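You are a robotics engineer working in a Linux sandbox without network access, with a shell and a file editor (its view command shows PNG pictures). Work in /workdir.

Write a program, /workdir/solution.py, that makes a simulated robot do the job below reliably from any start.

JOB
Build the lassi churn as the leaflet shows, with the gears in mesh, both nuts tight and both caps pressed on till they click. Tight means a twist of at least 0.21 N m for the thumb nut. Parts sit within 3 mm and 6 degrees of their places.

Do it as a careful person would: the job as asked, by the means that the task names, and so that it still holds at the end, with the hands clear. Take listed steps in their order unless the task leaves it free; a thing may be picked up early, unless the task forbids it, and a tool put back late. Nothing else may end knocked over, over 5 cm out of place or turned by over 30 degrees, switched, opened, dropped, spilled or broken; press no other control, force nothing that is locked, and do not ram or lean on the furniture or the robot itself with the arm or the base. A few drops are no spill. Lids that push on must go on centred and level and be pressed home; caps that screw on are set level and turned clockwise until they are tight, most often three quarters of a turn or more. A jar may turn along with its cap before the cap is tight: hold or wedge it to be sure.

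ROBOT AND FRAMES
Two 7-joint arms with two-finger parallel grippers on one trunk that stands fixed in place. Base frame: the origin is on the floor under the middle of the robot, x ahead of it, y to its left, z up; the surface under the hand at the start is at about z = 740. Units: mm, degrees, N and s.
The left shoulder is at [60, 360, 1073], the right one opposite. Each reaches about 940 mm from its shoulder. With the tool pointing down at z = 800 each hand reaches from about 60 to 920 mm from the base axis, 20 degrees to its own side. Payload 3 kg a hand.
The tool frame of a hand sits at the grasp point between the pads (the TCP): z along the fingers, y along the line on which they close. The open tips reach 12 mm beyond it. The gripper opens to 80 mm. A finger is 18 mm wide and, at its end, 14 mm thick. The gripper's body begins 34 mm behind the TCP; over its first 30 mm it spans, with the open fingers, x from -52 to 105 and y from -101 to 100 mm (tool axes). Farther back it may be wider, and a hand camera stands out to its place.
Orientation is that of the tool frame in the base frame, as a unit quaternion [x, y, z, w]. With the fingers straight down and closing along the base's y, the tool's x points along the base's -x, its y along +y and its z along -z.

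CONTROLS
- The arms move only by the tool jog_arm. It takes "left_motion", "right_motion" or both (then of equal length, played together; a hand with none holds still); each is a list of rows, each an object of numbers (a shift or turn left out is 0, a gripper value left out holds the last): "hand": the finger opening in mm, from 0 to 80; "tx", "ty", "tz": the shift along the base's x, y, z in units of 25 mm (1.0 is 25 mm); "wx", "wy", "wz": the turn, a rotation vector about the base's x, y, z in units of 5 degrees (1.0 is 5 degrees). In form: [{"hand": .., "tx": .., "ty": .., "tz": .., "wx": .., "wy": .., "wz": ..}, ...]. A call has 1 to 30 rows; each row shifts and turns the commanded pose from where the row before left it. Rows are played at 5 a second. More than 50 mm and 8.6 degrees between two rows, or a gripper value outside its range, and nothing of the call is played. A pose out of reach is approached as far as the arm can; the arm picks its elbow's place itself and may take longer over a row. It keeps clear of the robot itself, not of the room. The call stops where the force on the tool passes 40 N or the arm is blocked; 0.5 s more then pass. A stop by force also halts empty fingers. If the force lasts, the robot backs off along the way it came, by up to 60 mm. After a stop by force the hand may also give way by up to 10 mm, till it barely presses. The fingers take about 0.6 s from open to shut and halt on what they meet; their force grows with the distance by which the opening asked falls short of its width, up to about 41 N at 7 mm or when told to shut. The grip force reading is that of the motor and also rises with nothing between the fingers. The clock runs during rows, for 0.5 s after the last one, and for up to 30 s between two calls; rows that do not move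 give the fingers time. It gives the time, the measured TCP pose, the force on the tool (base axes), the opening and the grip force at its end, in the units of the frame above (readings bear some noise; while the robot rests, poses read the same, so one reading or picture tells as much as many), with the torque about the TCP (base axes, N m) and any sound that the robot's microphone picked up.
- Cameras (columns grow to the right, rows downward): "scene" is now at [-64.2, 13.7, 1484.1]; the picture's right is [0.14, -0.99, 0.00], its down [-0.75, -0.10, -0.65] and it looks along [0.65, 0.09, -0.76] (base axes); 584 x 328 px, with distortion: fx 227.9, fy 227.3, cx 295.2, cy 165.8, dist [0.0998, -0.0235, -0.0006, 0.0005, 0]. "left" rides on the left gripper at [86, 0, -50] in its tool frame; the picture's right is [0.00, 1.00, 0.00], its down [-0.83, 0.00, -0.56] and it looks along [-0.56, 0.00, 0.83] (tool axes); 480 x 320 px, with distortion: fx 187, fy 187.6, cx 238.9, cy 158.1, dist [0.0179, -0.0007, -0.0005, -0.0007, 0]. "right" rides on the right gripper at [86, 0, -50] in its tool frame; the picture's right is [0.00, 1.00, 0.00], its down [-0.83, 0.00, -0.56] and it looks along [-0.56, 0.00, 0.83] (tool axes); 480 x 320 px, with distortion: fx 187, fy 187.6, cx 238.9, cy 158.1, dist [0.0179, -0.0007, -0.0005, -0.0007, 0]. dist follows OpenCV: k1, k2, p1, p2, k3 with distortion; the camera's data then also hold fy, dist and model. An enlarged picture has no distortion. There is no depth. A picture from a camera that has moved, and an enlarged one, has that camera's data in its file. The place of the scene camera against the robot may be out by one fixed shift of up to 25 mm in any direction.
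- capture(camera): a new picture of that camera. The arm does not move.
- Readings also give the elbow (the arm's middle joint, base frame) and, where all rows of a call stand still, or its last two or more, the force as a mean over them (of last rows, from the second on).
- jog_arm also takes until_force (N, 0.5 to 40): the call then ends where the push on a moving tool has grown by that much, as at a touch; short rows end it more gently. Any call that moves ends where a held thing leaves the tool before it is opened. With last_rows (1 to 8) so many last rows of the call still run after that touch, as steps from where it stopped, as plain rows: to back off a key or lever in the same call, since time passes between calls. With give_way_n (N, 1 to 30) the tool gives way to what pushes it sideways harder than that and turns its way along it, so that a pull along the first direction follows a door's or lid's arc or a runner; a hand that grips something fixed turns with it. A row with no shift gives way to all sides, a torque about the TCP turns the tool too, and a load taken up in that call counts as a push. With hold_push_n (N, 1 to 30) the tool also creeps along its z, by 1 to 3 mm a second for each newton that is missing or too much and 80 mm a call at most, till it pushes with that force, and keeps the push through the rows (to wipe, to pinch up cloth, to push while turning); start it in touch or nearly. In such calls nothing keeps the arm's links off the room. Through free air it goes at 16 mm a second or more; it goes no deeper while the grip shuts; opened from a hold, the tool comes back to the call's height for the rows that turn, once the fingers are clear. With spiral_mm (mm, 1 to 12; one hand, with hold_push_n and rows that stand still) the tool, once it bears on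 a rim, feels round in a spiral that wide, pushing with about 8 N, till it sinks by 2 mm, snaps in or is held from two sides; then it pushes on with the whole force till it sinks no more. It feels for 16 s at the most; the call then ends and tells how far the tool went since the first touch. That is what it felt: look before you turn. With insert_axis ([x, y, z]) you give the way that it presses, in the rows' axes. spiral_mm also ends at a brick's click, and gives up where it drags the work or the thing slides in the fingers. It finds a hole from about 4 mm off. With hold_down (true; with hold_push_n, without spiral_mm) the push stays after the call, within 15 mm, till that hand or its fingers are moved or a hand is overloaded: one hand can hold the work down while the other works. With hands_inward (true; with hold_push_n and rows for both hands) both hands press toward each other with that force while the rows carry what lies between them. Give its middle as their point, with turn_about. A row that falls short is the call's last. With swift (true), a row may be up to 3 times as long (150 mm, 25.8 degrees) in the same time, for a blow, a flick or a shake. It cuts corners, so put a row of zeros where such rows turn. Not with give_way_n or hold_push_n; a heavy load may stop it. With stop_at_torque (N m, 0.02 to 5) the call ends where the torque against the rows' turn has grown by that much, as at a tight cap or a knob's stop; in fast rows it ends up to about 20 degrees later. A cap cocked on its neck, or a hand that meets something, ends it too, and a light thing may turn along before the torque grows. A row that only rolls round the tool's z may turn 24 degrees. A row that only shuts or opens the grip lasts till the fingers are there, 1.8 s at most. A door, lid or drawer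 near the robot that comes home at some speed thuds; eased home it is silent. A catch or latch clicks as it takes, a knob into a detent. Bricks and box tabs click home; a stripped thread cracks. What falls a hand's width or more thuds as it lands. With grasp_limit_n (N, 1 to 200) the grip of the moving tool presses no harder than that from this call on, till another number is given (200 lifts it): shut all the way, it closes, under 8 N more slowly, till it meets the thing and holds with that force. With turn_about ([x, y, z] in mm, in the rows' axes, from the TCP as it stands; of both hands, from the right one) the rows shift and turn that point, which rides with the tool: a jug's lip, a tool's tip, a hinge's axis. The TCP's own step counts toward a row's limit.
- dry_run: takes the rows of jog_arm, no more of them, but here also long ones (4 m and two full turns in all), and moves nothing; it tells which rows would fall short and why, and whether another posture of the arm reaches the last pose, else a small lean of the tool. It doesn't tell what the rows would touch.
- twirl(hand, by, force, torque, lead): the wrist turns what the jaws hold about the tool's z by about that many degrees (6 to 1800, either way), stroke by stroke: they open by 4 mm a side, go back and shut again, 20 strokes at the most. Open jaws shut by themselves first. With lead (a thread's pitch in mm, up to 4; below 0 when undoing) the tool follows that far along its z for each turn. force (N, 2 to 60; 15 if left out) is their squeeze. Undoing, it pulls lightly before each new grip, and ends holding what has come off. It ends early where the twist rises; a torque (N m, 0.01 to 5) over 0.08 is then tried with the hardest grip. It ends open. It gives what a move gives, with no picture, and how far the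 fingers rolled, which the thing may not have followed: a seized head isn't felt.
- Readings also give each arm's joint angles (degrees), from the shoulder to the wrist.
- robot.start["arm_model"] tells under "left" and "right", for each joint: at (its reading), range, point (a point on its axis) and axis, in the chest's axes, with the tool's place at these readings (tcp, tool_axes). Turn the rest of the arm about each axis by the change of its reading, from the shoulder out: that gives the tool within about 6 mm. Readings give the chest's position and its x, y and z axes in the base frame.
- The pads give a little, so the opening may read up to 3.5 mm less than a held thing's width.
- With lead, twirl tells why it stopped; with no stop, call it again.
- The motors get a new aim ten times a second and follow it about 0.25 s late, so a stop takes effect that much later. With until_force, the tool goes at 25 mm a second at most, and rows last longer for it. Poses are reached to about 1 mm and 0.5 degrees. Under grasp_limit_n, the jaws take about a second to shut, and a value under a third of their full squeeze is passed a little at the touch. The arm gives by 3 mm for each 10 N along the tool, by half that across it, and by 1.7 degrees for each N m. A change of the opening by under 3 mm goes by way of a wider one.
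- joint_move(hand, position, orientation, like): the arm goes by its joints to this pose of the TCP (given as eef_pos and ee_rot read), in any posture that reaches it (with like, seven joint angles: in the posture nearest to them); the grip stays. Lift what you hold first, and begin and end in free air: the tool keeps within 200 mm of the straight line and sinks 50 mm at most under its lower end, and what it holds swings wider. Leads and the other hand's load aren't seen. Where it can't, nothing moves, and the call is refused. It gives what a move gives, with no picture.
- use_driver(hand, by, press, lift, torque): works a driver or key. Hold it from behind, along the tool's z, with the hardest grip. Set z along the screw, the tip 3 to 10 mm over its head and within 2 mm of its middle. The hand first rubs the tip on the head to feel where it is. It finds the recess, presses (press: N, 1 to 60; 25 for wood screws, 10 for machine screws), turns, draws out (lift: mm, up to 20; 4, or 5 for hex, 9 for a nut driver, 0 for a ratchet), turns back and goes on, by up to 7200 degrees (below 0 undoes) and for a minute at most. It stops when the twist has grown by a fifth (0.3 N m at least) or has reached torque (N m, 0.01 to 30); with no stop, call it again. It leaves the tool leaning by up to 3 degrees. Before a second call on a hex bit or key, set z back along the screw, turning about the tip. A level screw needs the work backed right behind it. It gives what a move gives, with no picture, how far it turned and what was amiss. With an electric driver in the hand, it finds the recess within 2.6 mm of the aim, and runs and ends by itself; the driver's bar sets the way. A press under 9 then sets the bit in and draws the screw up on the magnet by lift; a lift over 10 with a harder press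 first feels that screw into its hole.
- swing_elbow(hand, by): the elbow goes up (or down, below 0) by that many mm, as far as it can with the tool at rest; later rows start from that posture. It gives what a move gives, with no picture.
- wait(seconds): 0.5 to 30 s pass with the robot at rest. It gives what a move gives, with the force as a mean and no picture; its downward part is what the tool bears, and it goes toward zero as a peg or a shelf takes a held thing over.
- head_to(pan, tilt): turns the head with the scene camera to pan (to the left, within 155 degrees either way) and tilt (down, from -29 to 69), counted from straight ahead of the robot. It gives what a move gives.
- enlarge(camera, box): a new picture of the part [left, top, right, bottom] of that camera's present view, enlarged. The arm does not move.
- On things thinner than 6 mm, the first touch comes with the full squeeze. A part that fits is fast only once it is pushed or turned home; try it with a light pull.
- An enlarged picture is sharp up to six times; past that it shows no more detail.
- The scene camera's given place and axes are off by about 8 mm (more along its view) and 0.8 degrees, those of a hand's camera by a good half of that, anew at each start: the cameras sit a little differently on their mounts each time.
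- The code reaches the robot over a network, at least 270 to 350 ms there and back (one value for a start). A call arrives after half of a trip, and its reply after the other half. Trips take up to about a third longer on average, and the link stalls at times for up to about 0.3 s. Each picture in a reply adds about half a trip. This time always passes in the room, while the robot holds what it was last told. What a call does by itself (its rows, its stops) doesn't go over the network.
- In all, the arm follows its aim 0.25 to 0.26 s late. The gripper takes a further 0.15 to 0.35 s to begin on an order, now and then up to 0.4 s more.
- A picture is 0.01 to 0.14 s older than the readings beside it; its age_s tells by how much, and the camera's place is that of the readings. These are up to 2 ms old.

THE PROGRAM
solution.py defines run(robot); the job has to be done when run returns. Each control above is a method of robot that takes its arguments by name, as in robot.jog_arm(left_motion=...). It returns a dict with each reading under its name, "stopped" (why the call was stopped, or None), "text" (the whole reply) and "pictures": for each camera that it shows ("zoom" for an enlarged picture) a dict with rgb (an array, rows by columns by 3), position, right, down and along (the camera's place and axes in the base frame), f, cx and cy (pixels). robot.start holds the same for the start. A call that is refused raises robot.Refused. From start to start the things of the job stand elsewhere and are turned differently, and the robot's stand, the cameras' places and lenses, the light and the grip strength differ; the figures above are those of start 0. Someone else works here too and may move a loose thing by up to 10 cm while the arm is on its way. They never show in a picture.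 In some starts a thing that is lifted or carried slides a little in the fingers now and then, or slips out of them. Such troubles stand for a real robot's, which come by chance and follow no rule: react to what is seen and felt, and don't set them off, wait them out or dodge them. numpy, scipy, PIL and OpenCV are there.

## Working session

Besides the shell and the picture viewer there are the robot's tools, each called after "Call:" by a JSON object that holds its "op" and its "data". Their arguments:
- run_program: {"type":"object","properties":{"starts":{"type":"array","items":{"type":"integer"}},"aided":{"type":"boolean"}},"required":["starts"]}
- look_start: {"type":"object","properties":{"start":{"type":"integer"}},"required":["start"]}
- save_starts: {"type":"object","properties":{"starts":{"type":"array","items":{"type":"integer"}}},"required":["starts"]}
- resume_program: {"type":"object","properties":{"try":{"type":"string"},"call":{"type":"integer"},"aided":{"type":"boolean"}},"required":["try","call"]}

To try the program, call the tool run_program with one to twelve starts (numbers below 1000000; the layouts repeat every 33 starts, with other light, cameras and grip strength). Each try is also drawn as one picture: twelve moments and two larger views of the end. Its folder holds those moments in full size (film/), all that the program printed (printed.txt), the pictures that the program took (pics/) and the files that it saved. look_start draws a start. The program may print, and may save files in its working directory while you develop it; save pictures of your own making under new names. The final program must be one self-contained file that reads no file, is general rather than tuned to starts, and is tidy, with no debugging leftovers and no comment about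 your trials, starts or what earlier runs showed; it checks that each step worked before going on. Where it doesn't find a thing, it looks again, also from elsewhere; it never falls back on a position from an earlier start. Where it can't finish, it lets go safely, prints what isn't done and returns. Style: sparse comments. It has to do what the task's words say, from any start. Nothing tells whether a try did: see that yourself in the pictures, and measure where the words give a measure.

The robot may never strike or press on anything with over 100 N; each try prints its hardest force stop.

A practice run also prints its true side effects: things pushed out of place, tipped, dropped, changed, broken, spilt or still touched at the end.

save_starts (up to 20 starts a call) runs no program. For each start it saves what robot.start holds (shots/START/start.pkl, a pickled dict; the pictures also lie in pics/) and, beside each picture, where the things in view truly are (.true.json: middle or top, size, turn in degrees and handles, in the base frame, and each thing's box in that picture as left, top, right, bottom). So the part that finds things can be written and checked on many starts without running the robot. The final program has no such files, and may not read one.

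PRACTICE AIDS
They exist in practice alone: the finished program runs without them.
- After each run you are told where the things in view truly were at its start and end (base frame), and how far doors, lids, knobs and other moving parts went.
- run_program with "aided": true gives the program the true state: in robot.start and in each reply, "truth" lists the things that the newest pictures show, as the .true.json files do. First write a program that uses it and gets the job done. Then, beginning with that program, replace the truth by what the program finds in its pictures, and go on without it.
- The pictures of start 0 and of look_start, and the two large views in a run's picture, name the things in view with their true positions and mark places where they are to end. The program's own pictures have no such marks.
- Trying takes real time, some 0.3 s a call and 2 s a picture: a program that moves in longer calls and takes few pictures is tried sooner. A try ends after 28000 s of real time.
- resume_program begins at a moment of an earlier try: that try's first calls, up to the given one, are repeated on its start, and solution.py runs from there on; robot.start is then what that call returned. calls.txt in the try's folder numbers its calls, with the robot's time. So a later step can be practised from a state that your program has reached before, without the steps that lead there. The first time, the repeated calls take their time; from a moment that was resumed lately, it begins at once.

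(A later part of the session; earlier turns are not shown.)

```bash
cd /workdir && cat src/e_arm.py
```

```text
# ---------------------------------------------------------------- arms

DOWN = np.diag([-1.0, 1.0, -1.0])
PALM, UPPER_ARM, FOREARM, REACH = 34.0, 327.0, 393.0, 713.0
FOREARM_BALLS = grid((-0.1, 0, 0.15, 0.3, 0.45, 0.6), (0, 38, 76))


def tool_at(position, yaw, lean=0.0):
    return pose(position, turn((0, 0, yaw)) @ turn((0, -lean, 0)) @ DOWN)


@lru_cache(None)
def hand_boxes(gap):
    """One half of the hand: pad, finger, body, its thick middle, plug, camera and wrist."""
    return np.array([[(-9.5, gap, -7), (9.5, gap + 15, 12)], [(-11, gap + 6, -PALM), (11, gap + 27, -7)],
                     [(-20, 0, -100), (20, 103, -PALM)], [(-32, 0, -100), (32, 75, -PALM)],
                     [(-53, 0, -80), (0, 17, -43)], [(0, 0, -100), (112, 15, -46)], [(-50, 0, -260), (50, 92, -100)]])


def clearance(tool, opening, cloud):
    """The least distance from the hand to a cloud of points; below zero where they overlap."""
    local = carry(inverse(tool), cloud)
    local[:, 1] = abs(local[:, 1])
    local = local[(abs(local[:, 0] - 30) < 110) & (local[:, 1] < 130) & (local[:, 2] < 40)]
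    boxes = hand_boxes(round(opening) / 2)
    outside = np.maximum(boxes[:, :1] - local, local - boxes[:, 1:])
    return (length(np.maximum(outside, 0)) + np.minimum(outside.max(-1), 0)).min(initial=30)


def hand_bottom(tool):
    return carry(tool, [(112, 0, -46), (-53, 0, -43), (-32, 0, -PALM)])[:, 2].min()


class Arm:
    def __init__(self, robot, side):
        self.robot, self.side = robot, side
        self.sign = 1 if side == "left" else -1
        self.shoulder = np.add(robot.start["chest position"], robot.start["arm_model"][side]["point"][1])
        self.rest = tool_at(self.shoulder + [270, 200 * self.sign, 10], 20 * self.sign)
        self.mount, self.pad_views = MOUNT, []
        self.load, self.held, self.width = None, None, 0.0
        self.read(robot.start)
        self.aim = self.pose

    def read(self, reply):
        self.stop, self.heard = reply.get("stopped") or "", reply.get("heard") or ""
        self.pose = pose(reply[self.side + "_eef_pos"], Rotation.from_quat(reply[self.side + "_ee_rot"]).as_matrix())
        self.force = np.array(reply[self.side + "_ft_force"])
        self.opening = reply[self.side + "_opening"]
        self.joints = np.array(reply[self.side + "_joint angles"])

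    def resting(self):
        return length((self.aim - self.rest)[:3, 3]) < 30

    def split(self, T):
        """Position, tilt and yaw, the yaw counted the way round that the wrist can turn."""
        tilt = swing(-UP, T[:3, 2])
        middle = bearing(T[:3, 3] - self.shoulder) - 45 * self.sign
        return np.r_[T[:3, 3], turn_of(tilt)[:2], middle + wrap(yaw_of(tilt.T @ T[:3, :3] @ DOWN) - middle)]

    def twist(self, T):
        return self.split(T)[5] - bearing(T[:3, 3] - self.shoulder) + 45 * self.sign

    def wrist(self, T):
        """The way from the shoulder to the wrist joint."""
        flange = T[:3, 3] - 207 * T[:3, 2] - self.shoulder
        return flange - 88 * unit(flange - T[:3, 2] * (flange @ T[:3, 2]))

    def stretch(self, T):
        return length(self.wrist(T))

    def forearm_clearance(self, T, cloud):
        wrist = self.wrist(T)
        ahead, left = unit(wrist), heading(bearing(wrist) + 90)
        along = (wrist @ wrist + UPPER_ARM ** 2 - FOREARM ** 2) / (2 * length(wrist))
        elbow = along * ahead + np.sqrt(max(UPPER_ARM ** 2 - along ** 2, 0)) * unit(UP - ahead * ahead[2])
        share, inward = FOREARM_BALLS.T[..., None]
        balls = self.shoulder + wrist + share * (elbow - wrist) - inward * (1 - share) * self.sign * left
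        cloud = cloud[cloud[:, 2] > balls[:, 2].min() - 100]
        return length(cloud - balls[:, None]).min(initial=100) - 66

    def strain(self, T):
        """Zero for an easy pose, growing toward the limits of reach and wrist turn, and infinite past them."""
        stretch, twist = self.stretch(T), abs(self.twist(T))
        if not 235 < stretch < REACH or twist > 156:
            return np.inf
        return max(stretch - 660, 290 - stretch, 0) / 5 + 3 * max(stretch - 705, 0) + (twist / 60) ** 2

    def within_reach(self, T):
        while self.stretch(T) > REACH:
            T = shifted(T, 3 * heading(bearing(self.shoulder - T[:3, 3])))
        return T

    def path(self, *goals, speed=200.0, count=None):
        """Poses a row apart that lead through the goals, easing in and out of each leg."""
        poses, start = [], self.split(self.aim)
        start[5] += 360 * round((self.sign * (self.joints[6] + 45) - self.twist(self.aim)) / 360)
        for goal in goals:
            leg = self.split(goal) - start
            rows = max(5 * length(leg[:3]) / speed, length(leg[3:]) / 7.5, 1e-3)
            if count or speed > 60 and rows > 1:
                pace = np.r_[0.5, np.ones(count - 2 if count else int(np.ceil(rows - 0.9))), 0.4]
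            else:
                pace = np.ones(int(np.ceil(rows)))
            for x in start + np.cumsum(pace)[:, None] / pace.sum() * leg:
                poses.append(pose(x[:3], turn((*x[3:5], 0)) @ turn((0, 0, x[5])) @ DOWN))
            start = start + leg
        return poses

    def rows(self, poses, opening=None):
        rows = []
        for a, b in zip([self.aim] + poses, poses):
            steps = np.r_[(b - a)[:3, 3] / 25, turn_of(b[:3, :3] @ a[:3, :3].T) / 5]
            rows.append(dict(zip(("tx", "ty", "tz", "wx", "wy", "wz"), steps.tolist())))
            if opening is not None:
                rows[-1]["hand"] = float(np.clip(opening, 0, 80))
        return {self.side + "_motion": rows}

    def follow(self, poses, opening=None, **options):
        """Plays the poses; true if nothing stopped the hand."""
        for first in range(0, len(poses), 30):
            leg = poses[first:first + 30]
            self.read(self.robot.jog_arm(**self.rows(leg, opening), **options))
            stopped = self.stop or length((leg[-1] - self.pose)[:3, 3]) > 15
            if "on the row's line" in self.stop:
                way = np.concatenate([np.linspace(a, b, 30) for a, b in zip([self.aim] + leg, leg)])
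                reached = way[length((way - self.pose)[:, :3, 3]).argmin()]
                self.aim = pose(reached[:3, 3], turn_of(reached))
            else:
                if stopped: note('   stop:', self.stop, 'short', (leg[-1] - self.pose)[:3, 3], 'F', self.force, self.joints)  #D
                self.aim = self.pose if stopped else leg[-1]
            self.mind_load()
            if stopped:
                return False
        return True

    def mind_load(self):
        part = self.load
        if part:
            part.pose = self.aim @ self.held
            if self.opening < 0.55 * self.width:
                self.load = part.pose = None
                raise Trouble(f"the {part.kind} slipped out of the fingers")

    def move(self, *goals, speed=200.0, opening=None, **options):
        return self.follow(self.path(*goals, speed=speed), opening, **options)

    def grip(self, opening, **options):
        self.follow([self.aim], opening, **options)

    def work(self, control, **options):
        self.read(getattr(self.robot, control)(hand=self.side, **options))
        self.aim = self.pose

    def unwind(self, slack=35):
        """Brings the elbow back over the line from shoulder to hand once it has wandered off."""
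        if max(abs(self.joints[[2, 4]])) > slack:
            aim = self.aim
            like = self.joints * [0, 1, 0, 1, 0, 1, 0]
            like[0] = -self.sign * bearing(aim[:3, 3] - self.shoulder)
            like[6] = self.sign * self.twist(aim) - 45
            note('unwind', self.side, self.joints)  #D
            with suppress(self.robot.Refused):
                self.work("joint_move", position=aim[:3, 3].tolist(), like=like.tolist(),
                          orientation=Rotation.from_matrix(aim[:3, :3]).as_quat().tolist())
            note('unwound', self.joints, (self.pose - aim)[:3, 3])  #D

    def picture(self, box):
        reply = self.robot.enlarge(camera=self.side, box=[int(edge) for edge in box])
        view = View(reply["pictures"]["zoom"], self.mount, self.opening)
        log_view(self, view, reply)  #D
        if length(self.force[:2]) < 3:
            error = inverse(self.aim) @ view.tool
            self.aim = self.aim @ pose(0.4 * error[:3, 3], 0.4 * turn_of(error))
        return view

    def look(self, points, margin):
        """An enlarged picture of the points with a margin in mm around them."""
        local = carry(inverse(self.aim @ self.mount), np.reshape(points, (-1, 3)))
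        local = (local[:, None] + margin * np.r_[np.eye(3), -np.eye(3)]).reshape(-1, 3)
        size = np.array([480, 320])
        pixels = np.clip(187.3 * local[:, :2] / np.maximum(local[:, 2:], 5) + [239, 158], 0, size)
        half = size * max((np.ptp(pixels, axis=0) / size).max(), 1 / 6) / 2
        middle = np.clip((pixels.min(0) + pixels.max(0)) / 2, half, size - half)
        return self.picture(np.r_[middle - half, middle + half])


def move_both(arms, goals, opening=None):
    count = max(len(arm.path(goal)) for arm, goal in zip(arms, goals)) + 1
    paths = [arm.path(goal, count=count) for arm, goal in zip(arms, goals)]
    for first in range(0, count, 30):
        left, right = (arm.rows(poses[first:first + 30], opening) for arm, poses in zip(arms, paths))
        reply = arms[0].robot.jog_arm(**left, **right)
        for arm, poses in zip(arms, paths):
            arm.read(reply)
            arm.aim = arm.pose if reply["stopped"] else poses[:first + 30][-1]
        if reply["stopped"]:
            raise Trouble("the arms were stopped: " + reply["stopped"])
```

```bash
cd /workdir && cat src/f_bench.py
```

```text
# ---------------------------------------------------------------- seeing, fetching and carrying parts

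# The leaflet's order, with each part's place along the base and the height of its underside.
PLAN = (("base", 0, 0), ("pot", 0, BOARD), ("shaft", 0, 26), ("wheel", 0, 48), ("spacer", 0, 66), ("wheel", 0, 78),
        ("lid", 0, 104), ("pillar", ROD_SPAN, BOARD), ("pillar", -ROD_SPAN, BOARD), ("bridge", 0, 134),
        ("nut", ROD_SPAN, 148), ("nut", -ROD_SPAN, 148), ("collar", AXLE_SPAN, 148), ("bush", 0, 137),
        ("pinion", 0, 156), ("crank", AXLE_SPAN, 156), ("blue cap", 0, 177), ("red cap", AXLE_SPAN, 177))
# The width between the fingers and the height of the tool.
GRIPS = {"pot": (2.5, 76), "shaft": (8, 140), "wheel": (22, 22.5), "spacer": (20, 14), "lid": (30, 23),
         "pillar": (28, 109), "nut": (28, 15.5), "bush": (23, 24.5), "collar": (24, 13.5), "pinion": (22, 23.5),
         "blue cap": (18, 15), "red cap": (18, 15)}
KEYED = {"wheel": range(0, 60, 5), "pinion": range(0, 180, 4), "crank": range(0, 360, 5),
         "bridge": (0, -3, 3, 180, 177, 183)}
UNSTEADY = ("pot", "shaft", "pillar", "bridge", "bush", "crank")
SURE, LEAN_COST = 0.5, 0.6

# Holds of one family differ only by a turn that leaves the part looking the same.
Hold = namedtuple("Hold", "tool opening held width penalty family")


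class Part:
    def __init__(self, kind, offset, level):
        self.kind, self.offset, self.level = kind, offset, level
        self.shape, self.look = SHAPES[kind], LOOKS[kind]
        self.height = self.shape.cloud[:, 2].max()
        self.pose, self.home, self.misses = None, None, []
        self.staged = self.fitted = False

    def at(self, x=0.0, y=0.0, z=0.0):
        return carry(self.pose, (x, y, z))

    def grips(self, yaw):
        """Where fingers at this yaw can take the part: spot, width, height and a penalty."""
        if self.kind == "bridge":
            return [((AXLE_SPAN, 0, 0), 10, 33, 25)] + [((-46, 0, 0), 36, 16.5, 0)] * (yaw % 180 == 0)
        if self.kind == "crank":
            return [((HANDLE_SPAN, 0, 0), 16.5, 42, 20)] + [((0, 0, 0), 22, 24, 0)] * (abs(wrap(yaw, 180)) < 25)
        if self.kind == "pot":
            return [(49 * heading(yaw + side), *GRIPS["pot"], 0) for side in (-90, 90)]
        return [((0, 0, 0), *GRIPS[self.kind], 0)]

    @cached_property
    def holds(self):
        """Ways to take the part; at a pinch by the very tips, or off the middle so that one finger draws it in."""
        holds, points = [], self.shape.cloud
        for yaw, lean in grid(range(0, 360, 10), range(-48, 49, 6)).tolist():
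            rise = 12 * (np.cos(np.radians(lean)) - 1) + 8 * abs(np.sin(np.radians(lean)))
            for index, (spot, width, height, penalty) in enumerate(self.grips(yaw)):
                for short in (0, 6) if abs(lean) >= 30 else (0,):
                    tool = tool_at(spot + (height + rise) * UP - short * np.sign(lean) * heading(yaw), yaw, lean)
                    if clearance(tool, width + 8, points[points[:, 2] > height]) < 2:
                        continue
                    for side in (0,) if self.kind in UNSTEADY else (0, -1, 1):
                        holds.append(Hold(tool @ pose((0, side * (34 - width / 2), 0)), 80 if side else width + 22,
                                          inverse(tool), width, penalty + 2 * short + 22 * abs(side),
                                          (index, lean, short, yaw * (self.kind in KEYED))))
        return holds


class Bench:
    """The two arms and what is known of the things on the table."""

    def __init__(self, robot):
        self.robot = robot
        self.arms = [Arm(robot, "left"), Arm(robot, "right")]
        self.parts = [Part(*entry) for entry in PLAN]
        self.base, self.shaft = self.part("base"), self.part("shaft")
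        self.leaflets, self.holder, self.done = [], None, 1

    def part(self, kind):
        return next(part for part in self.parts if part.kind == kind)

    def others(self, *parts):
        return [part for part in self.parts if part.pose is not None and part not in parts]

    def cloud(self, near, *without):
        clouds = [carry(part.pose, part.shape.cloud) for part in self.others(*without)]
        up, across = grid(np.arange(0.0, 300, 6), np.linspace(-1, 1, 70) * (LEAFLET / 2 + 4)).T
        clouds += [np.c_[x - 10 + 0.5 * up, y + across, TABLE + 0.87 * up] for x, y in self.leaflets]
        clouds.append(carry(self.holder, HOLDER.cloud))
        cloud = np.concatenate(clouds)
        return cloud[length(cloud[:, :2] - near[:2]) < 150 + 2 * (cloud[:, 2] - TABLE)]

    def cover(self, near, *without):
        close = [part for part in self.others(*without) if length((part.at() - near)[:2]) < 130 + part.look.spread]
        return sum((part.shape.blank().placed(part.pose) for part in close), Shape())

    # ---- calibration and survey

    def calibrate_on_pads(self):
        """Finds each hand camera's true place from the picture of its own finger pads."""
        for lean in (-40, -15, 10):
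            move_both(self.arms, [tool_at((380, 200 * arm.sign, 1020), 0, lean) for arm in self.arms], 80)
            for arm in self.arms:
                views = [arm.picture((left, 195, left + 120, 295)) for left in (90, 270)]
                for view in views:
                    view.tool, view.camera, view.fingers = np.eye(4), MOUNT, Shape()
                T, support = locate(views, open_pads(), np.eye(4), [8, 8, 8, 0.3, 0.3, 0.3], (17, 15, 17), step=1.5)
                if support > SURE:
                    arm.mount, arm.pad_views = inverse(T) @ MOUNT, views
            if all(arm.pad_views for arm in self.arms):
                return
        raise Trouble("a hand camera does not show its fingers")

    def calibrate_on_base(self, arm):
        """Refines the camera's axes from views of the base taken at several turns of the hand."""
        if self.base.pose is None:
            self.survey()
        views = []
        for twist in (-70, 10, 90):
            yaw = bearing(self.base.at() - arm.shoulder) - twist * arm.sign
            self.travel(arm, arm.within_reach(tool_at(self.base.at(z=235) - 15 * heading(yaw), yaw)))
            views.append(arm.look(self.base.at(z=18), 72))
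        guess, _ = locate(views, self.base.shape, self.base.pose, [8, 8, 1, 0, 0, 3], (8, 8, 0))
        pads, start = open_pads(), inverse(MOUNT) @ arm.mount

        def place(x):
            back = inverse(MOUNT @ pose(x[:3], x[3:6]))
            return [back] * 2 + [back @ inverse(view.tool) @ shifted(guess, x[6:]) for view in views]

        shots = [(view, pads, None) for view in arm.pad_views]
        shots += [(view, RING, view.fingers.placed(inverse(guess))) for view in views]
        x, support = settle(shots, place, [8, 8, 8, 0.4, 0.4, 0.4, 5, 5, 1.5],
                            np.r_[start[:3, 3], turn_of(start), 0, 0, 0], (2, 1.6, 1.2, 0.8, 0.5, 0.4, 0.4))
        note('cal', arm.side, np.r_[start[:3, 3], turn_of(start)], x, round(support, 2), guess[:3, 3] + x[6:])  #D
        if support < 0.75:
            self.base.pose = None
            raise Trouble("the base is not where it was seen")
        arm.mount = MOUNT @ pose(x[:3], x[3:6])
        self.base.pose = at_height(shifted(guess, x[6:]), TABLE)

    def survey(self):
        """Looks over the whole table with both hands and finds every loose part."""
        for arm in self.arms:
            self.rise(arm)
        if not all(0 < arm.sign * arm.aim[1, 3] - 150 for arm in self.arms):
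            self.park()
        views = []
        for x, y in ((370, 440), (550, 440), (730, 440), (730, 190), (550, 190), (370, 190)):
            move_both(self.arms, [tool_at((x, y - across, 1080), 0) for across in (0, 510)], 80)
            views += [arm.picture((90, 0, 390, 200)) for arm in self.arms]
        move_both(self.arms, [arm.rest for arm in self.arms])
        self.chart_parts(Chart(views))

    def chart_parts(self, chart):
        self.leaflets = self.leaflets or chart.leaflets()
        loose = [part for kind in LOOKS for part in self.parts if part.kind == kind and not part.fitted]
        for part in loose:
            part.pose = None
        for part in loose:
            allowed = self.vacant(chart.places, 8)
            for miss in part.misses:
                allowed &= length(chart.places - miss[:2]) > 10
            part.pose, likeness = chart.find(part.kind, allowed)
            note('survey', part.kind, part.at(), round(yaw_of(part.pose)), round(float(likeness), 2), quiet=True)  #D
            if part is self.shaft:
                self.holder = part.pose

    def vacant(self, places, margin, *without):
        free = np.ones(places.shape[:-1], bool)
        for x, y in self.leaflets:
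            free &= (places[..., 0] < x - 5 - margin) | (abs(places[..., 1] - y) > LEAFLET / 2 + margin)
        for part in self.others(*without):
            local = (places - part.at()[:2]) @ turn((0, 0, yaw_of(part.pose)))[:2, :2]
            if part.kind in BOARDS:
                free &= (abs(local) - margin > BOARDS[part.kind]).any(-1)
            else:
                free &= length(local) > part.look.spread + margin
        return free

    # ---- moving about

    def aloft(self, arm, tool):
        """The tool's pose at the height where the hand and its load pass over everything."""
        skyline = max([TABLE + 165] + [part.at(z=part.height)[2] for part in self.others(arm.load)])
        lowest = min(tool[2, 3] - 15, hand_bottom(tool))
        if arm.load:
            lowest = min(lowest, carry(tool @ arm.held, arm.load.shape.cloud)[:, 2].min())
        return shifted(tool, (skyline + 24 - lowest) * UP)

    def above(self, arm, tool):
        return arm.within_reach(max(tool, self.aloft(arm, tool), key=lambda T: T[2, 3]))

    def rise(self, arm):
        goal = self.above(arm, arm.aim)
        if goal[2, 3] > arm.aim[2, 3] + 2:
            arm.move(goal, speed=60)

    def park(self, *keep):
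        for arm in self.arms:
            if arm not in keep and not arm.resting():
                arm.move(self.above(arm, arm.aim), arm.rest)

    def travel(self, arm, goal, opening=None):
        """Goes up, across and down to the goal, after the other arm has made room."""
        self.park(arm)
        for attempt in range(2):
            if arm.move(self.above(arm, arm.aim), self.above(arm, goal), goal, opening=opening):
                note('   at', arm.side, arm.split(goal), 'joints', arm.joints, quiet=True)  #D
                return
            if attempt or "force" in arm.stop:
                raise Trouble(f"the {arm.side} hand did not get to its place")
            arm.move(arm.within_reach(shifted(self.above(arm, arm.aim), 50 * UP)))
            arm.unwind(0)

    # ---- picking

    def effort(self, arm, tool, opening, cloud):
        strain = arm.strain(tool)
        if not np.isfinite(strain) or arm.stretch(shifted(tool, 35 * UP)) > REACH or hand_bottom(tool) < TABLE + 5:
            return np.inf
        room = min(clearance(tool, opening, cloud), arm.forearm_clearance(tool, cloud), hand_bottom(tool) - TABLE + 5)
        return strain + LEAN_COST * lean_of(tool) + max(20 - room, 0) ** 2 / 8 + 100 * (room < 2)

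    def seat_chooser(self, part, seats):
        """A function that gives the least effort over the seats for a hand with the part, and that seat."""
        place, floor = seats[0][:3, 3], 13 if part.kind == "bush" else 3
        cloud, cover = self.cloud(place, part), self.cover(place, part, self.shaft)
        cloud = cloud[(length((cloud - place)[:, :2]) > 12) & (cloud[:, 2] > place[2] + floor)]

        def choose(arm, held, width):
            tools = [seat @ inverse(held) for seat in seats]
            efforts = np.array([self.effort(arm, tool, width + 12, cloud) for tool in tools])
            if "cap" in part.kind:
                efforts += 8 * cover.hides(place + 15 * UP, np.array([carry(tool, MOUNT[:3, 3]) for tool in tools]))
            return efforts.min(), seats[efforts.argmin()]

        return choose

    def choose_grasp(self, part, seats):
        """The best arm and hold, and whether the part should be set down and taken anew on its way."""
        cloud, cover = self.cloud(part.at(), part), self.cover(part.at(), part)
        choose, onward = self.seat_chooser(part, seats), {}
        regrasp = np.inf if part.staged or part.kind in ("shaft", "bridge") else 28
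        detours = {arm: 3 * arm.resting() + max(-arm.sign * part.at()[1], 0) / 25 for arm in self.arms}
        best = 190, None, None, False
        for hold in sorted(part.holds, key=lambda hold: hold.penalty + LEAN_COST * lean_of(hold.tool)):
            if hold.penalty + LEAN_COST * lean_of(hold.tool) > best[0]:
                break
            tool = part.pose @ hold.tool
            for arm in self.arms:
                effort = self.effort(arm, tool, hold.opening, cloud) + hold.penalty + detours[arm]
                if effort > min(best[0], 140):
                    continue
                effort += 30 * cover.hides(carry(tool, MOUNT[:3, 3]) + 35 * UP, part.at(z=part.height / 2)[None])[0]
                key = arm, hold.family
                if key not in onward:
                    askew = lean_of(hold.tool) > (1 if part.kind == "nut" else 20)
                    onward[key] = choose(arm, hold.held, hold.width)[0] + 30 * askew
                option = effort + min(onward[key], regrasp), arm, hold, onward[key] > regrasp
                best = min(best, option, key=lambda option: option[0])
        if best[1] is None:
            part.misses.append(part.at())
            part.pose = None
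            raise Trouble(f"no hand can get at the {part.kind}")
        note('grasp', part.kind, best[1].side, best[1].split(part.pose @ best[2].tool), best[2].width, best[2].opening, best[2].family[1:3], 'STAGE' * int(best[3]), round(best[0], 1))  #D
        return best[1:]

    def sight(self, arm, part, sweep, turns=(0,)):
        """Measures a part that stands on the table; true if it is where it was thought to be."""
        shape, guess = (FLANGE + HOLDER, self.holder) if part is self.shaft else (part.shape, part.pose)
        view = arm.look(carry(guess, shape.cloud), sweep + 4)
        T, support = locate([view], shape, guess, [20, 20, 0.3, 0, 0, 999 * (part.kind in KEYED)], (sweep, sweep, 0),
                            [(0, 0, yaw) for yaw in turns], cover=self.cover(part.at(), part))
        if support < SURE - 0.08 * (part is self.shaft):
            return False
        part.pose = T
        if part is self.shaft:
            self.holder = T
            return self.sight_mark(arm, MARKS["shaft"], part.at(z=part.height)) is not None
        return True

    def sight_mark(self, arm, mark, guess):
        """The place of a pin's top or a hollow's mouth, or None; the shaft's lean and turn are noted too."""
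        owner = self.part(mark.owner)
        loose = owner is self.shaft
        view = arm.look(guess + mark.shape.cloud, 11)
        T, support = locate([view], mark.shape, upright(guess, yaw_of(owner.pose)),
                            np.r_[8, 8, 0.3, np.multiply(loose, (1.5, 1.5, 99))], (7, 7, 0),
                            [(0, 0, yaw) for yaw in (range(-30, 30, 10) if loose else (0,))],
                            cover=self.cover(guess, owner), step=0.5)
        if support < SURE:
            return None
        if loose:
            pivot = owner.at(z=10)
            owner.pose = pose(pivot, swing(UP, unit(T[:3, 3] - pivot))) @ upright(-10 * UP, yaw_of(T))
        return T[:3, 3]

    def find(self, part, seats):
        """Goes over the part and makes sure of it, searching the table anew if it is not there."""
        for _ in range(3):
            if part.pose is None:
                self.survey()
            arm, hold, _ = self.choose_grasp(part, seats)
            tool = part.pose @ hold.tool
            aside = -50 * np.sign(arm.twist(tool))
            for view in (tool, pose(tool[:3, 3], turn((0, 0, aside)) @ tool[:3, :3])):
                self.travel(arm, arm.within_reach(shifted(self.aloft(arm, view), 15 * UP)), 80)
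                arm.unwind()
                if self.sight(arm, part, 12, KEYED.get(part.kind, (0,))):
                    return
            part.misses.append(part.at())
            part.pose = None
        raise Trouble(f"the {part.kind} is not to be found")

    def fetch(self, part, seats):
        """The arm that holds the part, once it is picked up in a way that suits one of the seats."""
        while not any(arm.load for arm in self.arms):
            self.find(part, seats)
            arm, hold, regrasp = self.choose_grasp(part, seats)
            self.pick(arm, part, hold)
            if regrasp:
                self.set_down(arm)
        return next(arm for arm in self.arms if arm.load)

    def pick(self, arm, part, hold):
        self.travel(arm, shifted(part.pose @ hold.tool, 35 * UP), hold.opening)
        if not self.sight(arm, part, 4):
            raise Trouble(f"the {part.kind} is no longer where it was")
        tool = part.pose @ hold.tool
        arm.move(shifted(tool, 31 * UP), tool, speed=25, until_force=8)
        if arm.pose[2, 3] > tool[2, 3] + 3:
            raise Trouble(f"the fingers met something on their way to the {part.kind}")
        arm.grip(0)
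        note('gripped', part.kind, arm.opening, arm.force)  #D
        if not max(hold.width - 3.5, 1.4) < arm.opening < hold.width + 1.8:
            arm.grip(hold.opening)
            raise Trouble(f"the {part.kind} is not between the fingers")
        arm.load, arm.held, arm.width, part.home = part, hold.held, hold.width, part.pose
        if part is self.shaft:
            arm.held = arm.held @ upright((0, 0, 0), wrap(yaw_of(hold.tool) + 30, 60))
        self.inspect(arm)
        part.misses.clear()
        arm.move(shifted(arm.aim, 26 * UP), speed=50)

    def inspect(self, arm):
        """Measures how the held part sits in the fingers, searching wider if it has slid."""
        part, fits = arm.load, []
        for sweep, tilts in ((3, (0,)), (10, range(-30, 31, 5))):
            view = arm.look(carry(arm.aim @ arm.held, part.shape.cloud), sweep + 3)
            spread = [sweep, 0.5, sweep, 0.7, 3 + max(tilts), 3]
            T, support = locate([view], part.shape, view.tool @ arm.held, spread, (sweep, 0, sweep),
                                [(0, tilt, 0) for tilt in tilts], view.tool, self.cover(part.at(), part))
            fits.append((support, inverse(view.tool) @ T))
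            if support > SURE + 0.12:
                break
        support, held = max(fits, key=lambda fit: fit[0])
        change = held @ inverse(arm.held)  #D
        note('held', part.kind, change[:3, 3], turn_of(change), round(support, 2), arm.opening)  #D
        if support < SURE - 0.05:
            raise Hitch(f"the {part.kind} does not show in the fingers as it should")
        arm.held, part.pose = held, arm.aim @ held

    def lower(self, arm, goal, speed):
        """Lowers the held part to a pose until it touches; true if it got there."""
        tool = goal @ inverse(arm.held)
        arm.move(at_height(tool, arm.aim[2, 3]), shifted(tool, -2.5 * UP), speed=speed, until_force=3.5 + speed / 10)
        note('lowered', arm.load.kind, round(goal[2, 3] - TABLE), (arm.pose - tool)[:3, 3], arm.force, bool(arm.stop))  #D
        return arm.pose[2, 3] < tool[2, 3] + 2

    def feed(self, arm, goal, trials, speed=10):
        """Lowers the held part, trying small shifts or turns of the goal where it is held up; gives the one that went."""
        for trial in [np.eye(4)] + trials:
            if self.lower(arm, goal @ trial, speed):
                return goal @ trial
            arm.move(shifted(arm.aim, 4 * UP), speed=25)
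            speed = 8
        raise Hitch(f"the {arm.load.kind} does not go into its place")

    def release(self, arm):
        arm.load = None
        arm.grip(arm.width + 12)
        arm.move(arm.within_reach(shifted(arm.aim, 45 * UP)), speed=100)

    def free_spots(self, part):
        """Places for a part in the middle of the table, those farthest from anything tall first."""
        places = grid(range(440, 721, 20), range(-260, 421, 20), (TABLE,))
        places = places[self.vacant(places[:, :2], part.look.spread + 25, part)]
        tall = np.concatenate([carry(other.pose, other.shape.cloud[::5]) for other in self.others(part)])
        room = length(places[:, None, :2] - tall[tall[:, 2] > TABLE + 45, :2]).min(1)
        return places[np.argsort(0.1 * length(places - self.base.at()) - np.minimum(room, 160))]

    def set_down(self, arm):
        """Stands the held part on a free spot, or else where it was taken from."""
        part, best = arm.load, (np.inf, arm.load.home)
        places = [] if part is self.shaft else list(self.free_spots(part)[:60:4])
        for place in places + [part.home[:3, 3]]:
            yaws = (0,) if part.kind == "bridge" else range(0, 360, 15)
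            spots = [upright(place, yaw_of(part.home) + yaw) for yaw in yaws]
            best = min(best, self.seat_chooser(part, spots)(arm, arm.held, arm.width), key=lambda option: option[0])
            if best[0] < 8 + LEAN_COST * lean_of(arm.held):
                break
        note('set down', part.kind, best[1][:3, 3], round(best[0], 1))  #D
        self.travel(arm, arm.within_reach(shifted(best[1], 35 * UP) @ inverse(arm.held)))
        with suppress(Hitch):
            self.inspect(arm)
        with suppress(Hitch):
            self.feed(arm, best[1], shifts(2) if part is self.shaft else [], 20)
        self.release(arm)
        part.pose, part.staged = best[1], True
```

```bash
cd /workdir && cat src/g_job.py dev/debug.py tools/build.py
```

```text
# ---------------------------------------------------------------- the steps of the leaflet

PITCH, TORQUE = 1.25, 0.3
SLIDERS = ("wheel", "spacer", "lid")
HOLLOWS = {"lid": "rim", "bush": "hole"}
WIGGLES = {"wheel": (8, -8, 16, -16, 24, -24, 30), "pinion": (12, -12, 24, -24, 6, -6, 18, -18, 30),
           "crank": (3, -3, 6, -6, 9, -9)}


class Churn(Bench):
    def seats(self, part):
        """The poses in which the hand may leave the part; one that slides down the shaft is left higher up."""
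        line = yaw_of(self.base.pose)
        yaws = line + np.arange(0, 360, 180 if part.kind == "bridge" else 12)
        if part.kind in ("wheel", "pinion"):
            yaws = yaw_of(self.shaft.pose) + np.arange(0, 360, 60)
        if part.kind == "crank":
            yaws = [line - wrap(yaw_of(self.part("pinion").pose) - line, 36) * 10 / 24]
        level = MARKS["shaft"].level - PALM - GRIPS[part.kind][1] + 2 if part.kind in SLIDERS else part.level
        return [upright(self.base.at(part.offset, z=level), yaw) for yaw in yaws]

    def vantage(self, arm, tool, points, cover, tried):
        """A pose aloft, turned like the tool, from which the camera sees the points past the fingers and their load."""
        tool = self.aloft(arm, tool)
        camera, own = tool @ arm.mount, fingers(round(arm.opening)).placed(tool)
        if arm.load:
            own += arm.load.shape.blank().placed(tool @ arm.held)
        options = []
        for shift in grid(range(-240, 241, 15), range(-240, 241, 15), (0,)):
            ray = camera[:3, 3] + shift - points.mean(0)
            slant = np.degrees(np.arctan2(length(ray[:2]), ray[2]))
            stale = any(length(tool[:3, 3] + shift - T[:3, 3]) < 40 for T in tried)
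            options.append((abs(slant - 16) / 6 + length(shift) / 60 + 9 * stale, shift))
        halo = np.concatenate([points + (*step, 0) for step in circle(8, 4)])
        best = np.inf, arm.within_reach(tool)
        for cost, shift in sorted(options, key=lambda option: option[0])[:300]:
            if cost < best[0] and np.isfinite(arm.strain(shifted(tool, shift))):
                local = carry(inverse(camera), halo - shift)
                lost = (abs(local[:, :2]) > local[:, 2:] * [1.2, 0.8]).any(1) | own.hides(camera[:3, 3], halo - shift)
                cost += 15 * lost.mean() + 15 * cover.hides(camera[:3, 3] + shift, points).mean()
                best = min(best, (cost, shifted(tool, shift)), key=lambda option: option[0])
        note('   vantage', round(best[0], 1), (best[1] - tool)[:2, 3], quiet=True)  #D
        return best[1]

    def seek_mark(self, arm, tool, name, offset):
        """Measures a mark of the churn with the hand that will use it, from several places if need be."""
        mark, tried = MARKS[name], []
        for attempt in range(4):
            if attempt == 2:
                self.find_churn(arm, 105, range(-30, 31, 5))
            guess = self.base.at(offset, z=mark.level)
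            cover = self.cover(guess, self.part(mark.owner), arm.load)
            tried.append(self.vantage(arm, tool, guess + mark.shape.above(-6).cloud[::3], cover, tried))
            if length((tried[-1] - arm.aim)[:3, 3]) > 3:
                self.travel(arm, tried[-1])
            found = self.sight_mark(arm, mark, guess)
            if found is not None:
                return found
        raise Trouble(f"the {name} is not to be seen")

    def find_churn(self, arm, sweep, turns):
        """Measures anew where the churn stands as a whole."""
        built, back = [part for part in self.parts if part.fitted], inverse(self.base.pose)
        shape = sum((part.shape.placed(back @ part.pose) for part in built if part.look.spread > 45), Shape())
        corners = carry(self.base.pose, grid((-ROD_SPAN, 0, ROD_SPAN), (-50, 50), (60,)))
        self.travel(arm, arm.within_reach(shifted(self.vantage(arm, arm.aim, corners, Shape(), []), (50 + sweep) * UP)))
        view = arm.look(corners, sweep + 20)
        T, support = locate([view], shape, self.base.pose, [99, 99, 0, 0, 0, 99], (sweep, sweep, 0),
                            [(0, 0, yaw) for yaw in turns], cover=self.cover(arm.aim[:3, 3], *built), step=1 + sweep / 50)
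        if support > SURE:
            for part in built:
                part.pose = T @ back @ part.pose

    def line_up(self, arm, part):
        """Holds the part just over what takes it; gives its pose where it enters and the place where it ends."""
        _, seat = self.seat_chooser(part, self.seats(part))(arm, arm.held, arm.width)
        tool = seat @ inverse(arm.held)
        name = {"pot": "ring", "shaft": "socket", "bridge": "rod"}.get(part.kind) or PINS[abs(part.offset)]
        tops = [self.seek_mark(arm, tool, name, offset)
                for offset in ((-ROD_SPAN, ROD_SPAN) if part.kind == "bridge" else (part.offset,))]
        top = end = np.mean(tops, 0)
        if part.kind in HOLLOWS:
            end = self.seek_mark(arm, tool, HOLLOWS[part.kind], 0)
        elif part.kind in SLIDERS:
            end = self.shaft.at()
        self.inspect(arm)
        effort, seat = self.seat_chooser(part, self.seats(part))(arm, arm.held, arm.width)
        if effort > 100:
            self.set_down(arm)
            raise Trouble(f"the {part.kind} sits too far askew in the fingers")
        yaw = yaw_of(seat)
        if part.kind == "bridge":
            yaw += wrap(bearing(tops[1] - tops[0]) - yaw, 180)
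        entry = upright(top, yaw)
        hover = shifted(entry, {"pot": 22, "shaft": 22, "bridge": 35}.get(part.kind, 11) * UP) @ inverse(arm.held)
        if not arm.move(self.above(arm, hover), hover, speed=100):
            raise Trouble(f"the {part.kind} did not get over its place")
        self.inspect(arm)
        return entry, end

    def lowest(self, arm, part, goal):
        """The height to which the hand can lead a part before the palm meets the top of the shaft."""
        tip = np.c_[goal[:2, 3] + circle(4, 4), np.full(4, TABLE + MARKS["shaft"].level)]
        height = goal[2, 3]
        while height > TABLE + part.level and clearance(at_height(goal, height) @ inverse(arm.held), 80, tip) > 5:
            height -= 1
        return max(height, TABLE + part.level)

    def fit(self, part):
        arm = self.fetch(part, self.seats(part))
        goal, end = self.line_up(arm, part)
        floor = TABLE + part.level
        goal = self.feed(arm, at_height(goal, max(goal[2, 3] - 5, floor)), shifts(2.5 if part.height > 80 else 1.3))
        if part.kind in WIGGLES:
            goal = self.feed(arm, at_height(goal, TABLE + 162), [upright((0, 0, 0), yaw) for yaw in WIGGLES[part.kind]])
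        if part.kind == "nut":
            part.fitted = True
            return
        if part.kind in (*SLIDERS, *HOLLOWS):
            goal = pose((*end[:2], goal[2, 3]), goal[:3, :3])
        if part.kind in SLIDERS:
            goal = self.feed(arm, at_height(goal, self.lowest(arm, part, goal)), shifts(1), 20)
        elif "cap" in part.kind:
            self.press(arm, part)
        elif goal[2, 3] > floor + 1:
            goal = self.feed(arm, at_height(goal, floor), shifts(1), 25)
        self.release(arm)
        part.pose = at_height(goal, floor)
        self.confirm(arm, part)

    def press(self, arm, cap):
        for _ in range(8):
            if "snap" in arm.heard:
                arm.move(shifted(arm.aim, -2 * UP), shifted(arm.aim, 0.3 * max(arm.force[2], 0) * UP), speed=10)
                return
            arm.move(shifted(arm.aim, -2.5 * UP), speed=10, until_force=25)
            note('push', arm.pose[2, 3], arm.force, arm.heard)  #D
            if arm.force[2] > 28 and "snap" not in arm.heard:
                break
        raise Trouble(f"the {cap.kind} did not click")

    def confirm(self, arm, part):
        """Makes sure by eye that the part sits at its height, with a second view where the first leaves doubt."""
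        views = []
        for side in (0, 45, -90):
            if side:
                self.travel(arm, self.above(arm, shifted(arm.aim, side * arm.aim[:3, 1] - 25 * arm.aim[:3, 0])), 80)
            views.append(arm.look(carry(part.pose, part.shape.cloud), 8))
            T, support = locate(views, part.shape, part.pose, [2, 2, 6, 2, 2, 20 * (part.kind in KEYED or part is self.shaft)],
                                (3, 3, 6), cover=self.cover(part.at(), part))
            if support > SURE - 0.05 and abs(T[2, 3] - part.pose[2, 3]) < 3.5:
                part.pose, part.fitted = at_height(T, part.pose[2, 3]), True
                return
        part.pose = T if support > SURE else None
        raise Trouble(f"the {part.kind} does not sit in its place")

    def tighten(self, nut):
        arm = next(arm for arm in self.arms if not arm.resting())
        height = GRIPS["nut"][1]
        for _ in range(7):
            if not arm.load or lean_of(arm.aim) > 1.5 or length(arm.held[:3, 3] - height * UP) > 1.8:
                arm.load = None
                arm.grip(44)
                self.sight_nut(arm, nut)
                arm.move(tool_at(nut.at(z=height), arm.split(arm.aim)[5]), speed=25)
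            arm.load, start = None, arm.aim[2, 3]
            to_go = max(nut.at()[2] - TABLE - nut.level, 0) / PITCH * 360
            arm.work("twirl", by=float(min(to_go + 540, 1080)), lead=PITCH, torque=TORQUE)
            note('twirl', arm.stop, arm.split(arm.pose), arm.force, arm.opening, arm.joints)  #D
            nut.pose = shifted(nut.pose, (arm.aim[2, 3] - start) * UP)
            if "torque asked for" in arm.stop:
                self.sight_nut(arm, nut)
                if nut.at()[2] < TABLE + nut.level + 2.2:
                    self.rise(arm)
                    self.find_churn(arm, 10, range(-6, 7, 2))
                    return
                arm.work("twirl", by=-180.0, lead=-PITCH)
        raise Trouble("a nut does not come tight")

    def sight_nut(self, arm, nut):
        view = arm.look(carry(nut.pose, nut.shape.cloud), 6)
        T, support = locate([view], nut.shape, nut.pose, [1.5, 1.5, 4, 0.5, 0.5, 0], (3, 3, 4), cover=self.cover(nut.at(), nut))
        if support < SURE:
            raise Trouble("a nut is not on its rod")
        nut.pose = upright(T[:3, 3])

    def persist(self, step, *values):
        """Does a step, beginning it anew from a safe height whenever it goes wrong."""
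        for attempt in range(5):
            try:
                return step(*values)
            except Trouble as trouble:
                note('TROUBLE', trouble)  #D
                if attempt == 4:
                    raise
            with suppress(Trouble):
                self.withdraw(let_go=attempt % 2)

    def withdraw(self, let_go):
        for arm in self.arms:
            self.rise(arm)
            if arm.load and let_go:
                self.set_down(arm)

    def build(self):
        if not restore(self):  #D
            self.prepare()
        for part in self.parts[1:]:
            if part.fitted: continue  #D
            checkpoint(self)  #D
            self.persist(self.fit, part)
            if part.kind == "nut":
                self.persist(self.tighten, part)
            if part.kind == "bridge" and abs(wrap(yaw_of(part.pose) - yaw_of(self.base.pose))) > 90:
                self.base.pose = self.base.pose @ upright((0, 0, 0), 180)
            self.done += 1

    def prepare(self):
        self.calibrate_on_pads()
        for arm in self.arms[::-1]:
            self.persist(self.calibrate_on_base, arm)
        self.base.fitted = True


def run(robot):
    churn = Churn(robot)
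    try:
        churn.build()
        print("The churn is built.")
    except (Trouble, robot.Refused) as trouble:
        print(f"Stopped because {trouble}. Not done:", ", ".join(part.kind for part in churn.parts[churn.done:]))
        with suppress(Trouble, robot.Refused):
            churn.withdraw(let_go=True)
    with suppress(Trouble, robot.Refused):
        churn.park()


# ---- debug layer
import pickle as _pk, sys as _sys, traceback as _tb, base64 as _b64, zlib as _zl
np.set_printoptions(precision=1, suppress=True, linewidth=220)
_L = dict(views=[], fits=[], notes=[], calls=0, clock=0, cps=[], replies=[])
_N = {'churn base':'base','churn pot':'pot','churn shaft':'shaft','paddle wheel':'wheel','paddle spacer':'spacer','pot lid':'lid','pillar':'pillar','bridge':'bridge','shaft bush':'bush','axle collar':'collar','small gear':'pinion','crank gear':'crank','thumb nut':'nut','shaft cap':'blue cap','axle cap':'red cap'}
def note(*a, quiet=False):
    _L['notes'].append(('. ' if quiet else '') + f"[{_L['calls']} {_L['clock']:.0f}s] " + ' '.join(str(x) for x in a))
def log_view(arm, view, reply):
    view.id = len(_L['views']); view.truth = reply.get('truth')
    _L['views'].append(dict(pic={k: v for k, v in reply['pictures']['zoom'].items() if k != 'rgb'}, mount=arm.mount, opening=arm.opening,
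                            side=arm.side, aim=arm.aim, call=_L['calls'], truth=view.truth))
_locate = locate
def locate(views, shape, guess, spread, sweep=(0, 0, 0), turns=((0, 0, 0),), frame=None, cover=None, step=1.0):
    T, s = _locate(views, shape, guess, spread, sweep, turns, frame, cover, step)
    f = _sys._getframe(1); kind = getattr(f.f_locals.get('part') or f.f_locals.get('nut'), 'kind', '') or ''.join(k for k, m in MARKS.items() if m is f.f_locals.get('mark')); tag = f.f_code.co_name + ' ' + kind
    _L['fits'].append(dict(tag=tag, views=[v.id for v in views], edges=shape.edges.astype(np.float32), solids=shape.solids, guess=guess, T=T, s=s,
                           cover=cover.solids if cover else [], args=(spread, sweep, list(turns), frame), step=step))
    tr = [(t['centre'], t['foot_top_z'], t['yaw'], t['tilt']) for t in views[-1].truth or [] if _N.get(t['name']) == (kind or 'base') and np.hypot(*(np.array(t['centre'][:2]) - T[:2, 3])) < 30]
    note(f"  fit{len(_L['fits'])-1}", tag, T[:3, 3], round(yaw_of(T), 1), 'tilt', round(tilt_of(T), 1), 'd', (T - guess)[:3, 3], round(s, 2), *tr)
    return T, s
def _state(b):
    simple = lambda o: {k: v for k, v in vars(o).items() if k not in ('reply', 'pad_views', 'parts', 'arms', 'holds') and isinstance(v, (np.ndarray, list, tuple, bool, int, float, type(None), dict, set))}
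    return dict(bench=simple(b), parts=[simple(p) for p in b.parts], arms=[dict(simple(a), load=b.parts.index(a.load) if a.load else None) for a in b.arms])
def checkpoint(b):
    _L['cps'].append((_L['calls'], _pk.dumps(_state(b)))); note('=== checkpoint', [p.kind for p in b.parts if not p.fitted][:1])
def restore(b):
    _B.append(b)
    if not _RESUME: return False
    _L['calls'], s = _pk.loads(_zl.decompress(_b64.b64decode(_RESUME))); s = _pk.loads(s)
    vars(b).update(s['bench'])
    for p, d in zip(b.parts, s['parts']): vars(p).update({k: d[k] for k in d if k not in ('width', 'grip_height', 'height')})
    for a, d in zip(b.arms, s['arms']): vars(a).update(d); a.load = None if d['load'] is None else b.parts[d['load']]
    return True
_B, _SEEN = [], {}
def _watch(r):
    loads = [a.load.kind for b in _B for a in b.arms if a.load]
    for t in r.get('truth') or []:
        if 'centre' not in t: continue
        k, c = _N.get(t['name'], t['name']), np.array(t['centre']); old = _SEEN.setdefault(k, [])
        i = min(range(len(old)), key=lambda i: length(old[i] - c), default=None)
        if i is None or length(old[i] - c) > 20 and len(old) < (2 if k in ('wheel', 'nut', 'pillar') else 1): old.append(c); continue
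        if length(old[i] - c) > 5 and k not in loads and (c[2] < 775 or length((c - _SEEN.get('base', [c * 0])[0])[:2]) > 125 or k == 'base'): note('MOVED', k, old[i], c, t['yaw'], t['tilt'])
        old[i] = c
class _Robot:
    def __init__(self, r): self._r, self.start, self.Refused = r, r.start, r.Refused
    def __getattr__(self, name):
        def call(**kw):
            _L['calls'] += 1
            r = getattr(self._r, name)(**kw)
            _L['clock'] = r.get('clock', _L['clock'])
            _L['replies'].append((_L['calls'], name, {k: v for k, v in kw.items() if 'motion' not in k}, {k: v for k, v in r.items() if k not in ('pictures', 'truth')}))
            _watch(r)
            extra = {k: v for k, v in r.items() if k not in ('stopped', 'text', 'clock', 'truth', 'pictures', 'stops so far') and not k.startswith(('left', 'right', 'chest', 'head', 'stopped in row'))}
            if extra and name != 'enlarge': note('   reply', name, extra)
            return r
        return call
_run = run
def run(robot):
    try: _run(_Robot(robot))
    except Exception: note(_tb.format_exc()); print(_tb.format_exc()[-100:])
    finally:
        open('notes.txt', 'w').write('\n'.join(_L['notes']) + '\n'); _pk.dump(_L, open('log.pkl', 'wb'))
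"""build.py [final | dev [rundir call]] [+extra.py]"""
import sys,glob,pickle,zlib,base64
args=[a for a in sys.argv[1:] if a[0]!='+']; extra=[a[1:] for a in sys.argv[1:] if a[0]=='+']
src=''.join(open(f).read() for f in sorted(glob.glob('/workdir/src/*.py')))
if args[:1]==['final']: src=''.join(l for l in src.splitlines(True) if not l.rstrip().endswith('#D'))
else:
    res=''
    if len(args)>2:
        cp=[c for c in pickle.load(open(args[1]+'/log.pkl','rb'))['cps'] if c[0]==int(args[2])][-1]
        res=base64.b64encode(zlib.compress(pickle.dumps(cp))).decode()
    src+=''.join('\n'+open(f).read() for f in extra)+open('/workdir/dev/debug.py').read()+f'_RESUME={res!r}\n'
compile(src,'solution.py','exec'); open('/workdir/solution.py','w').write(src); print(src.count('\n'),'lines')
```

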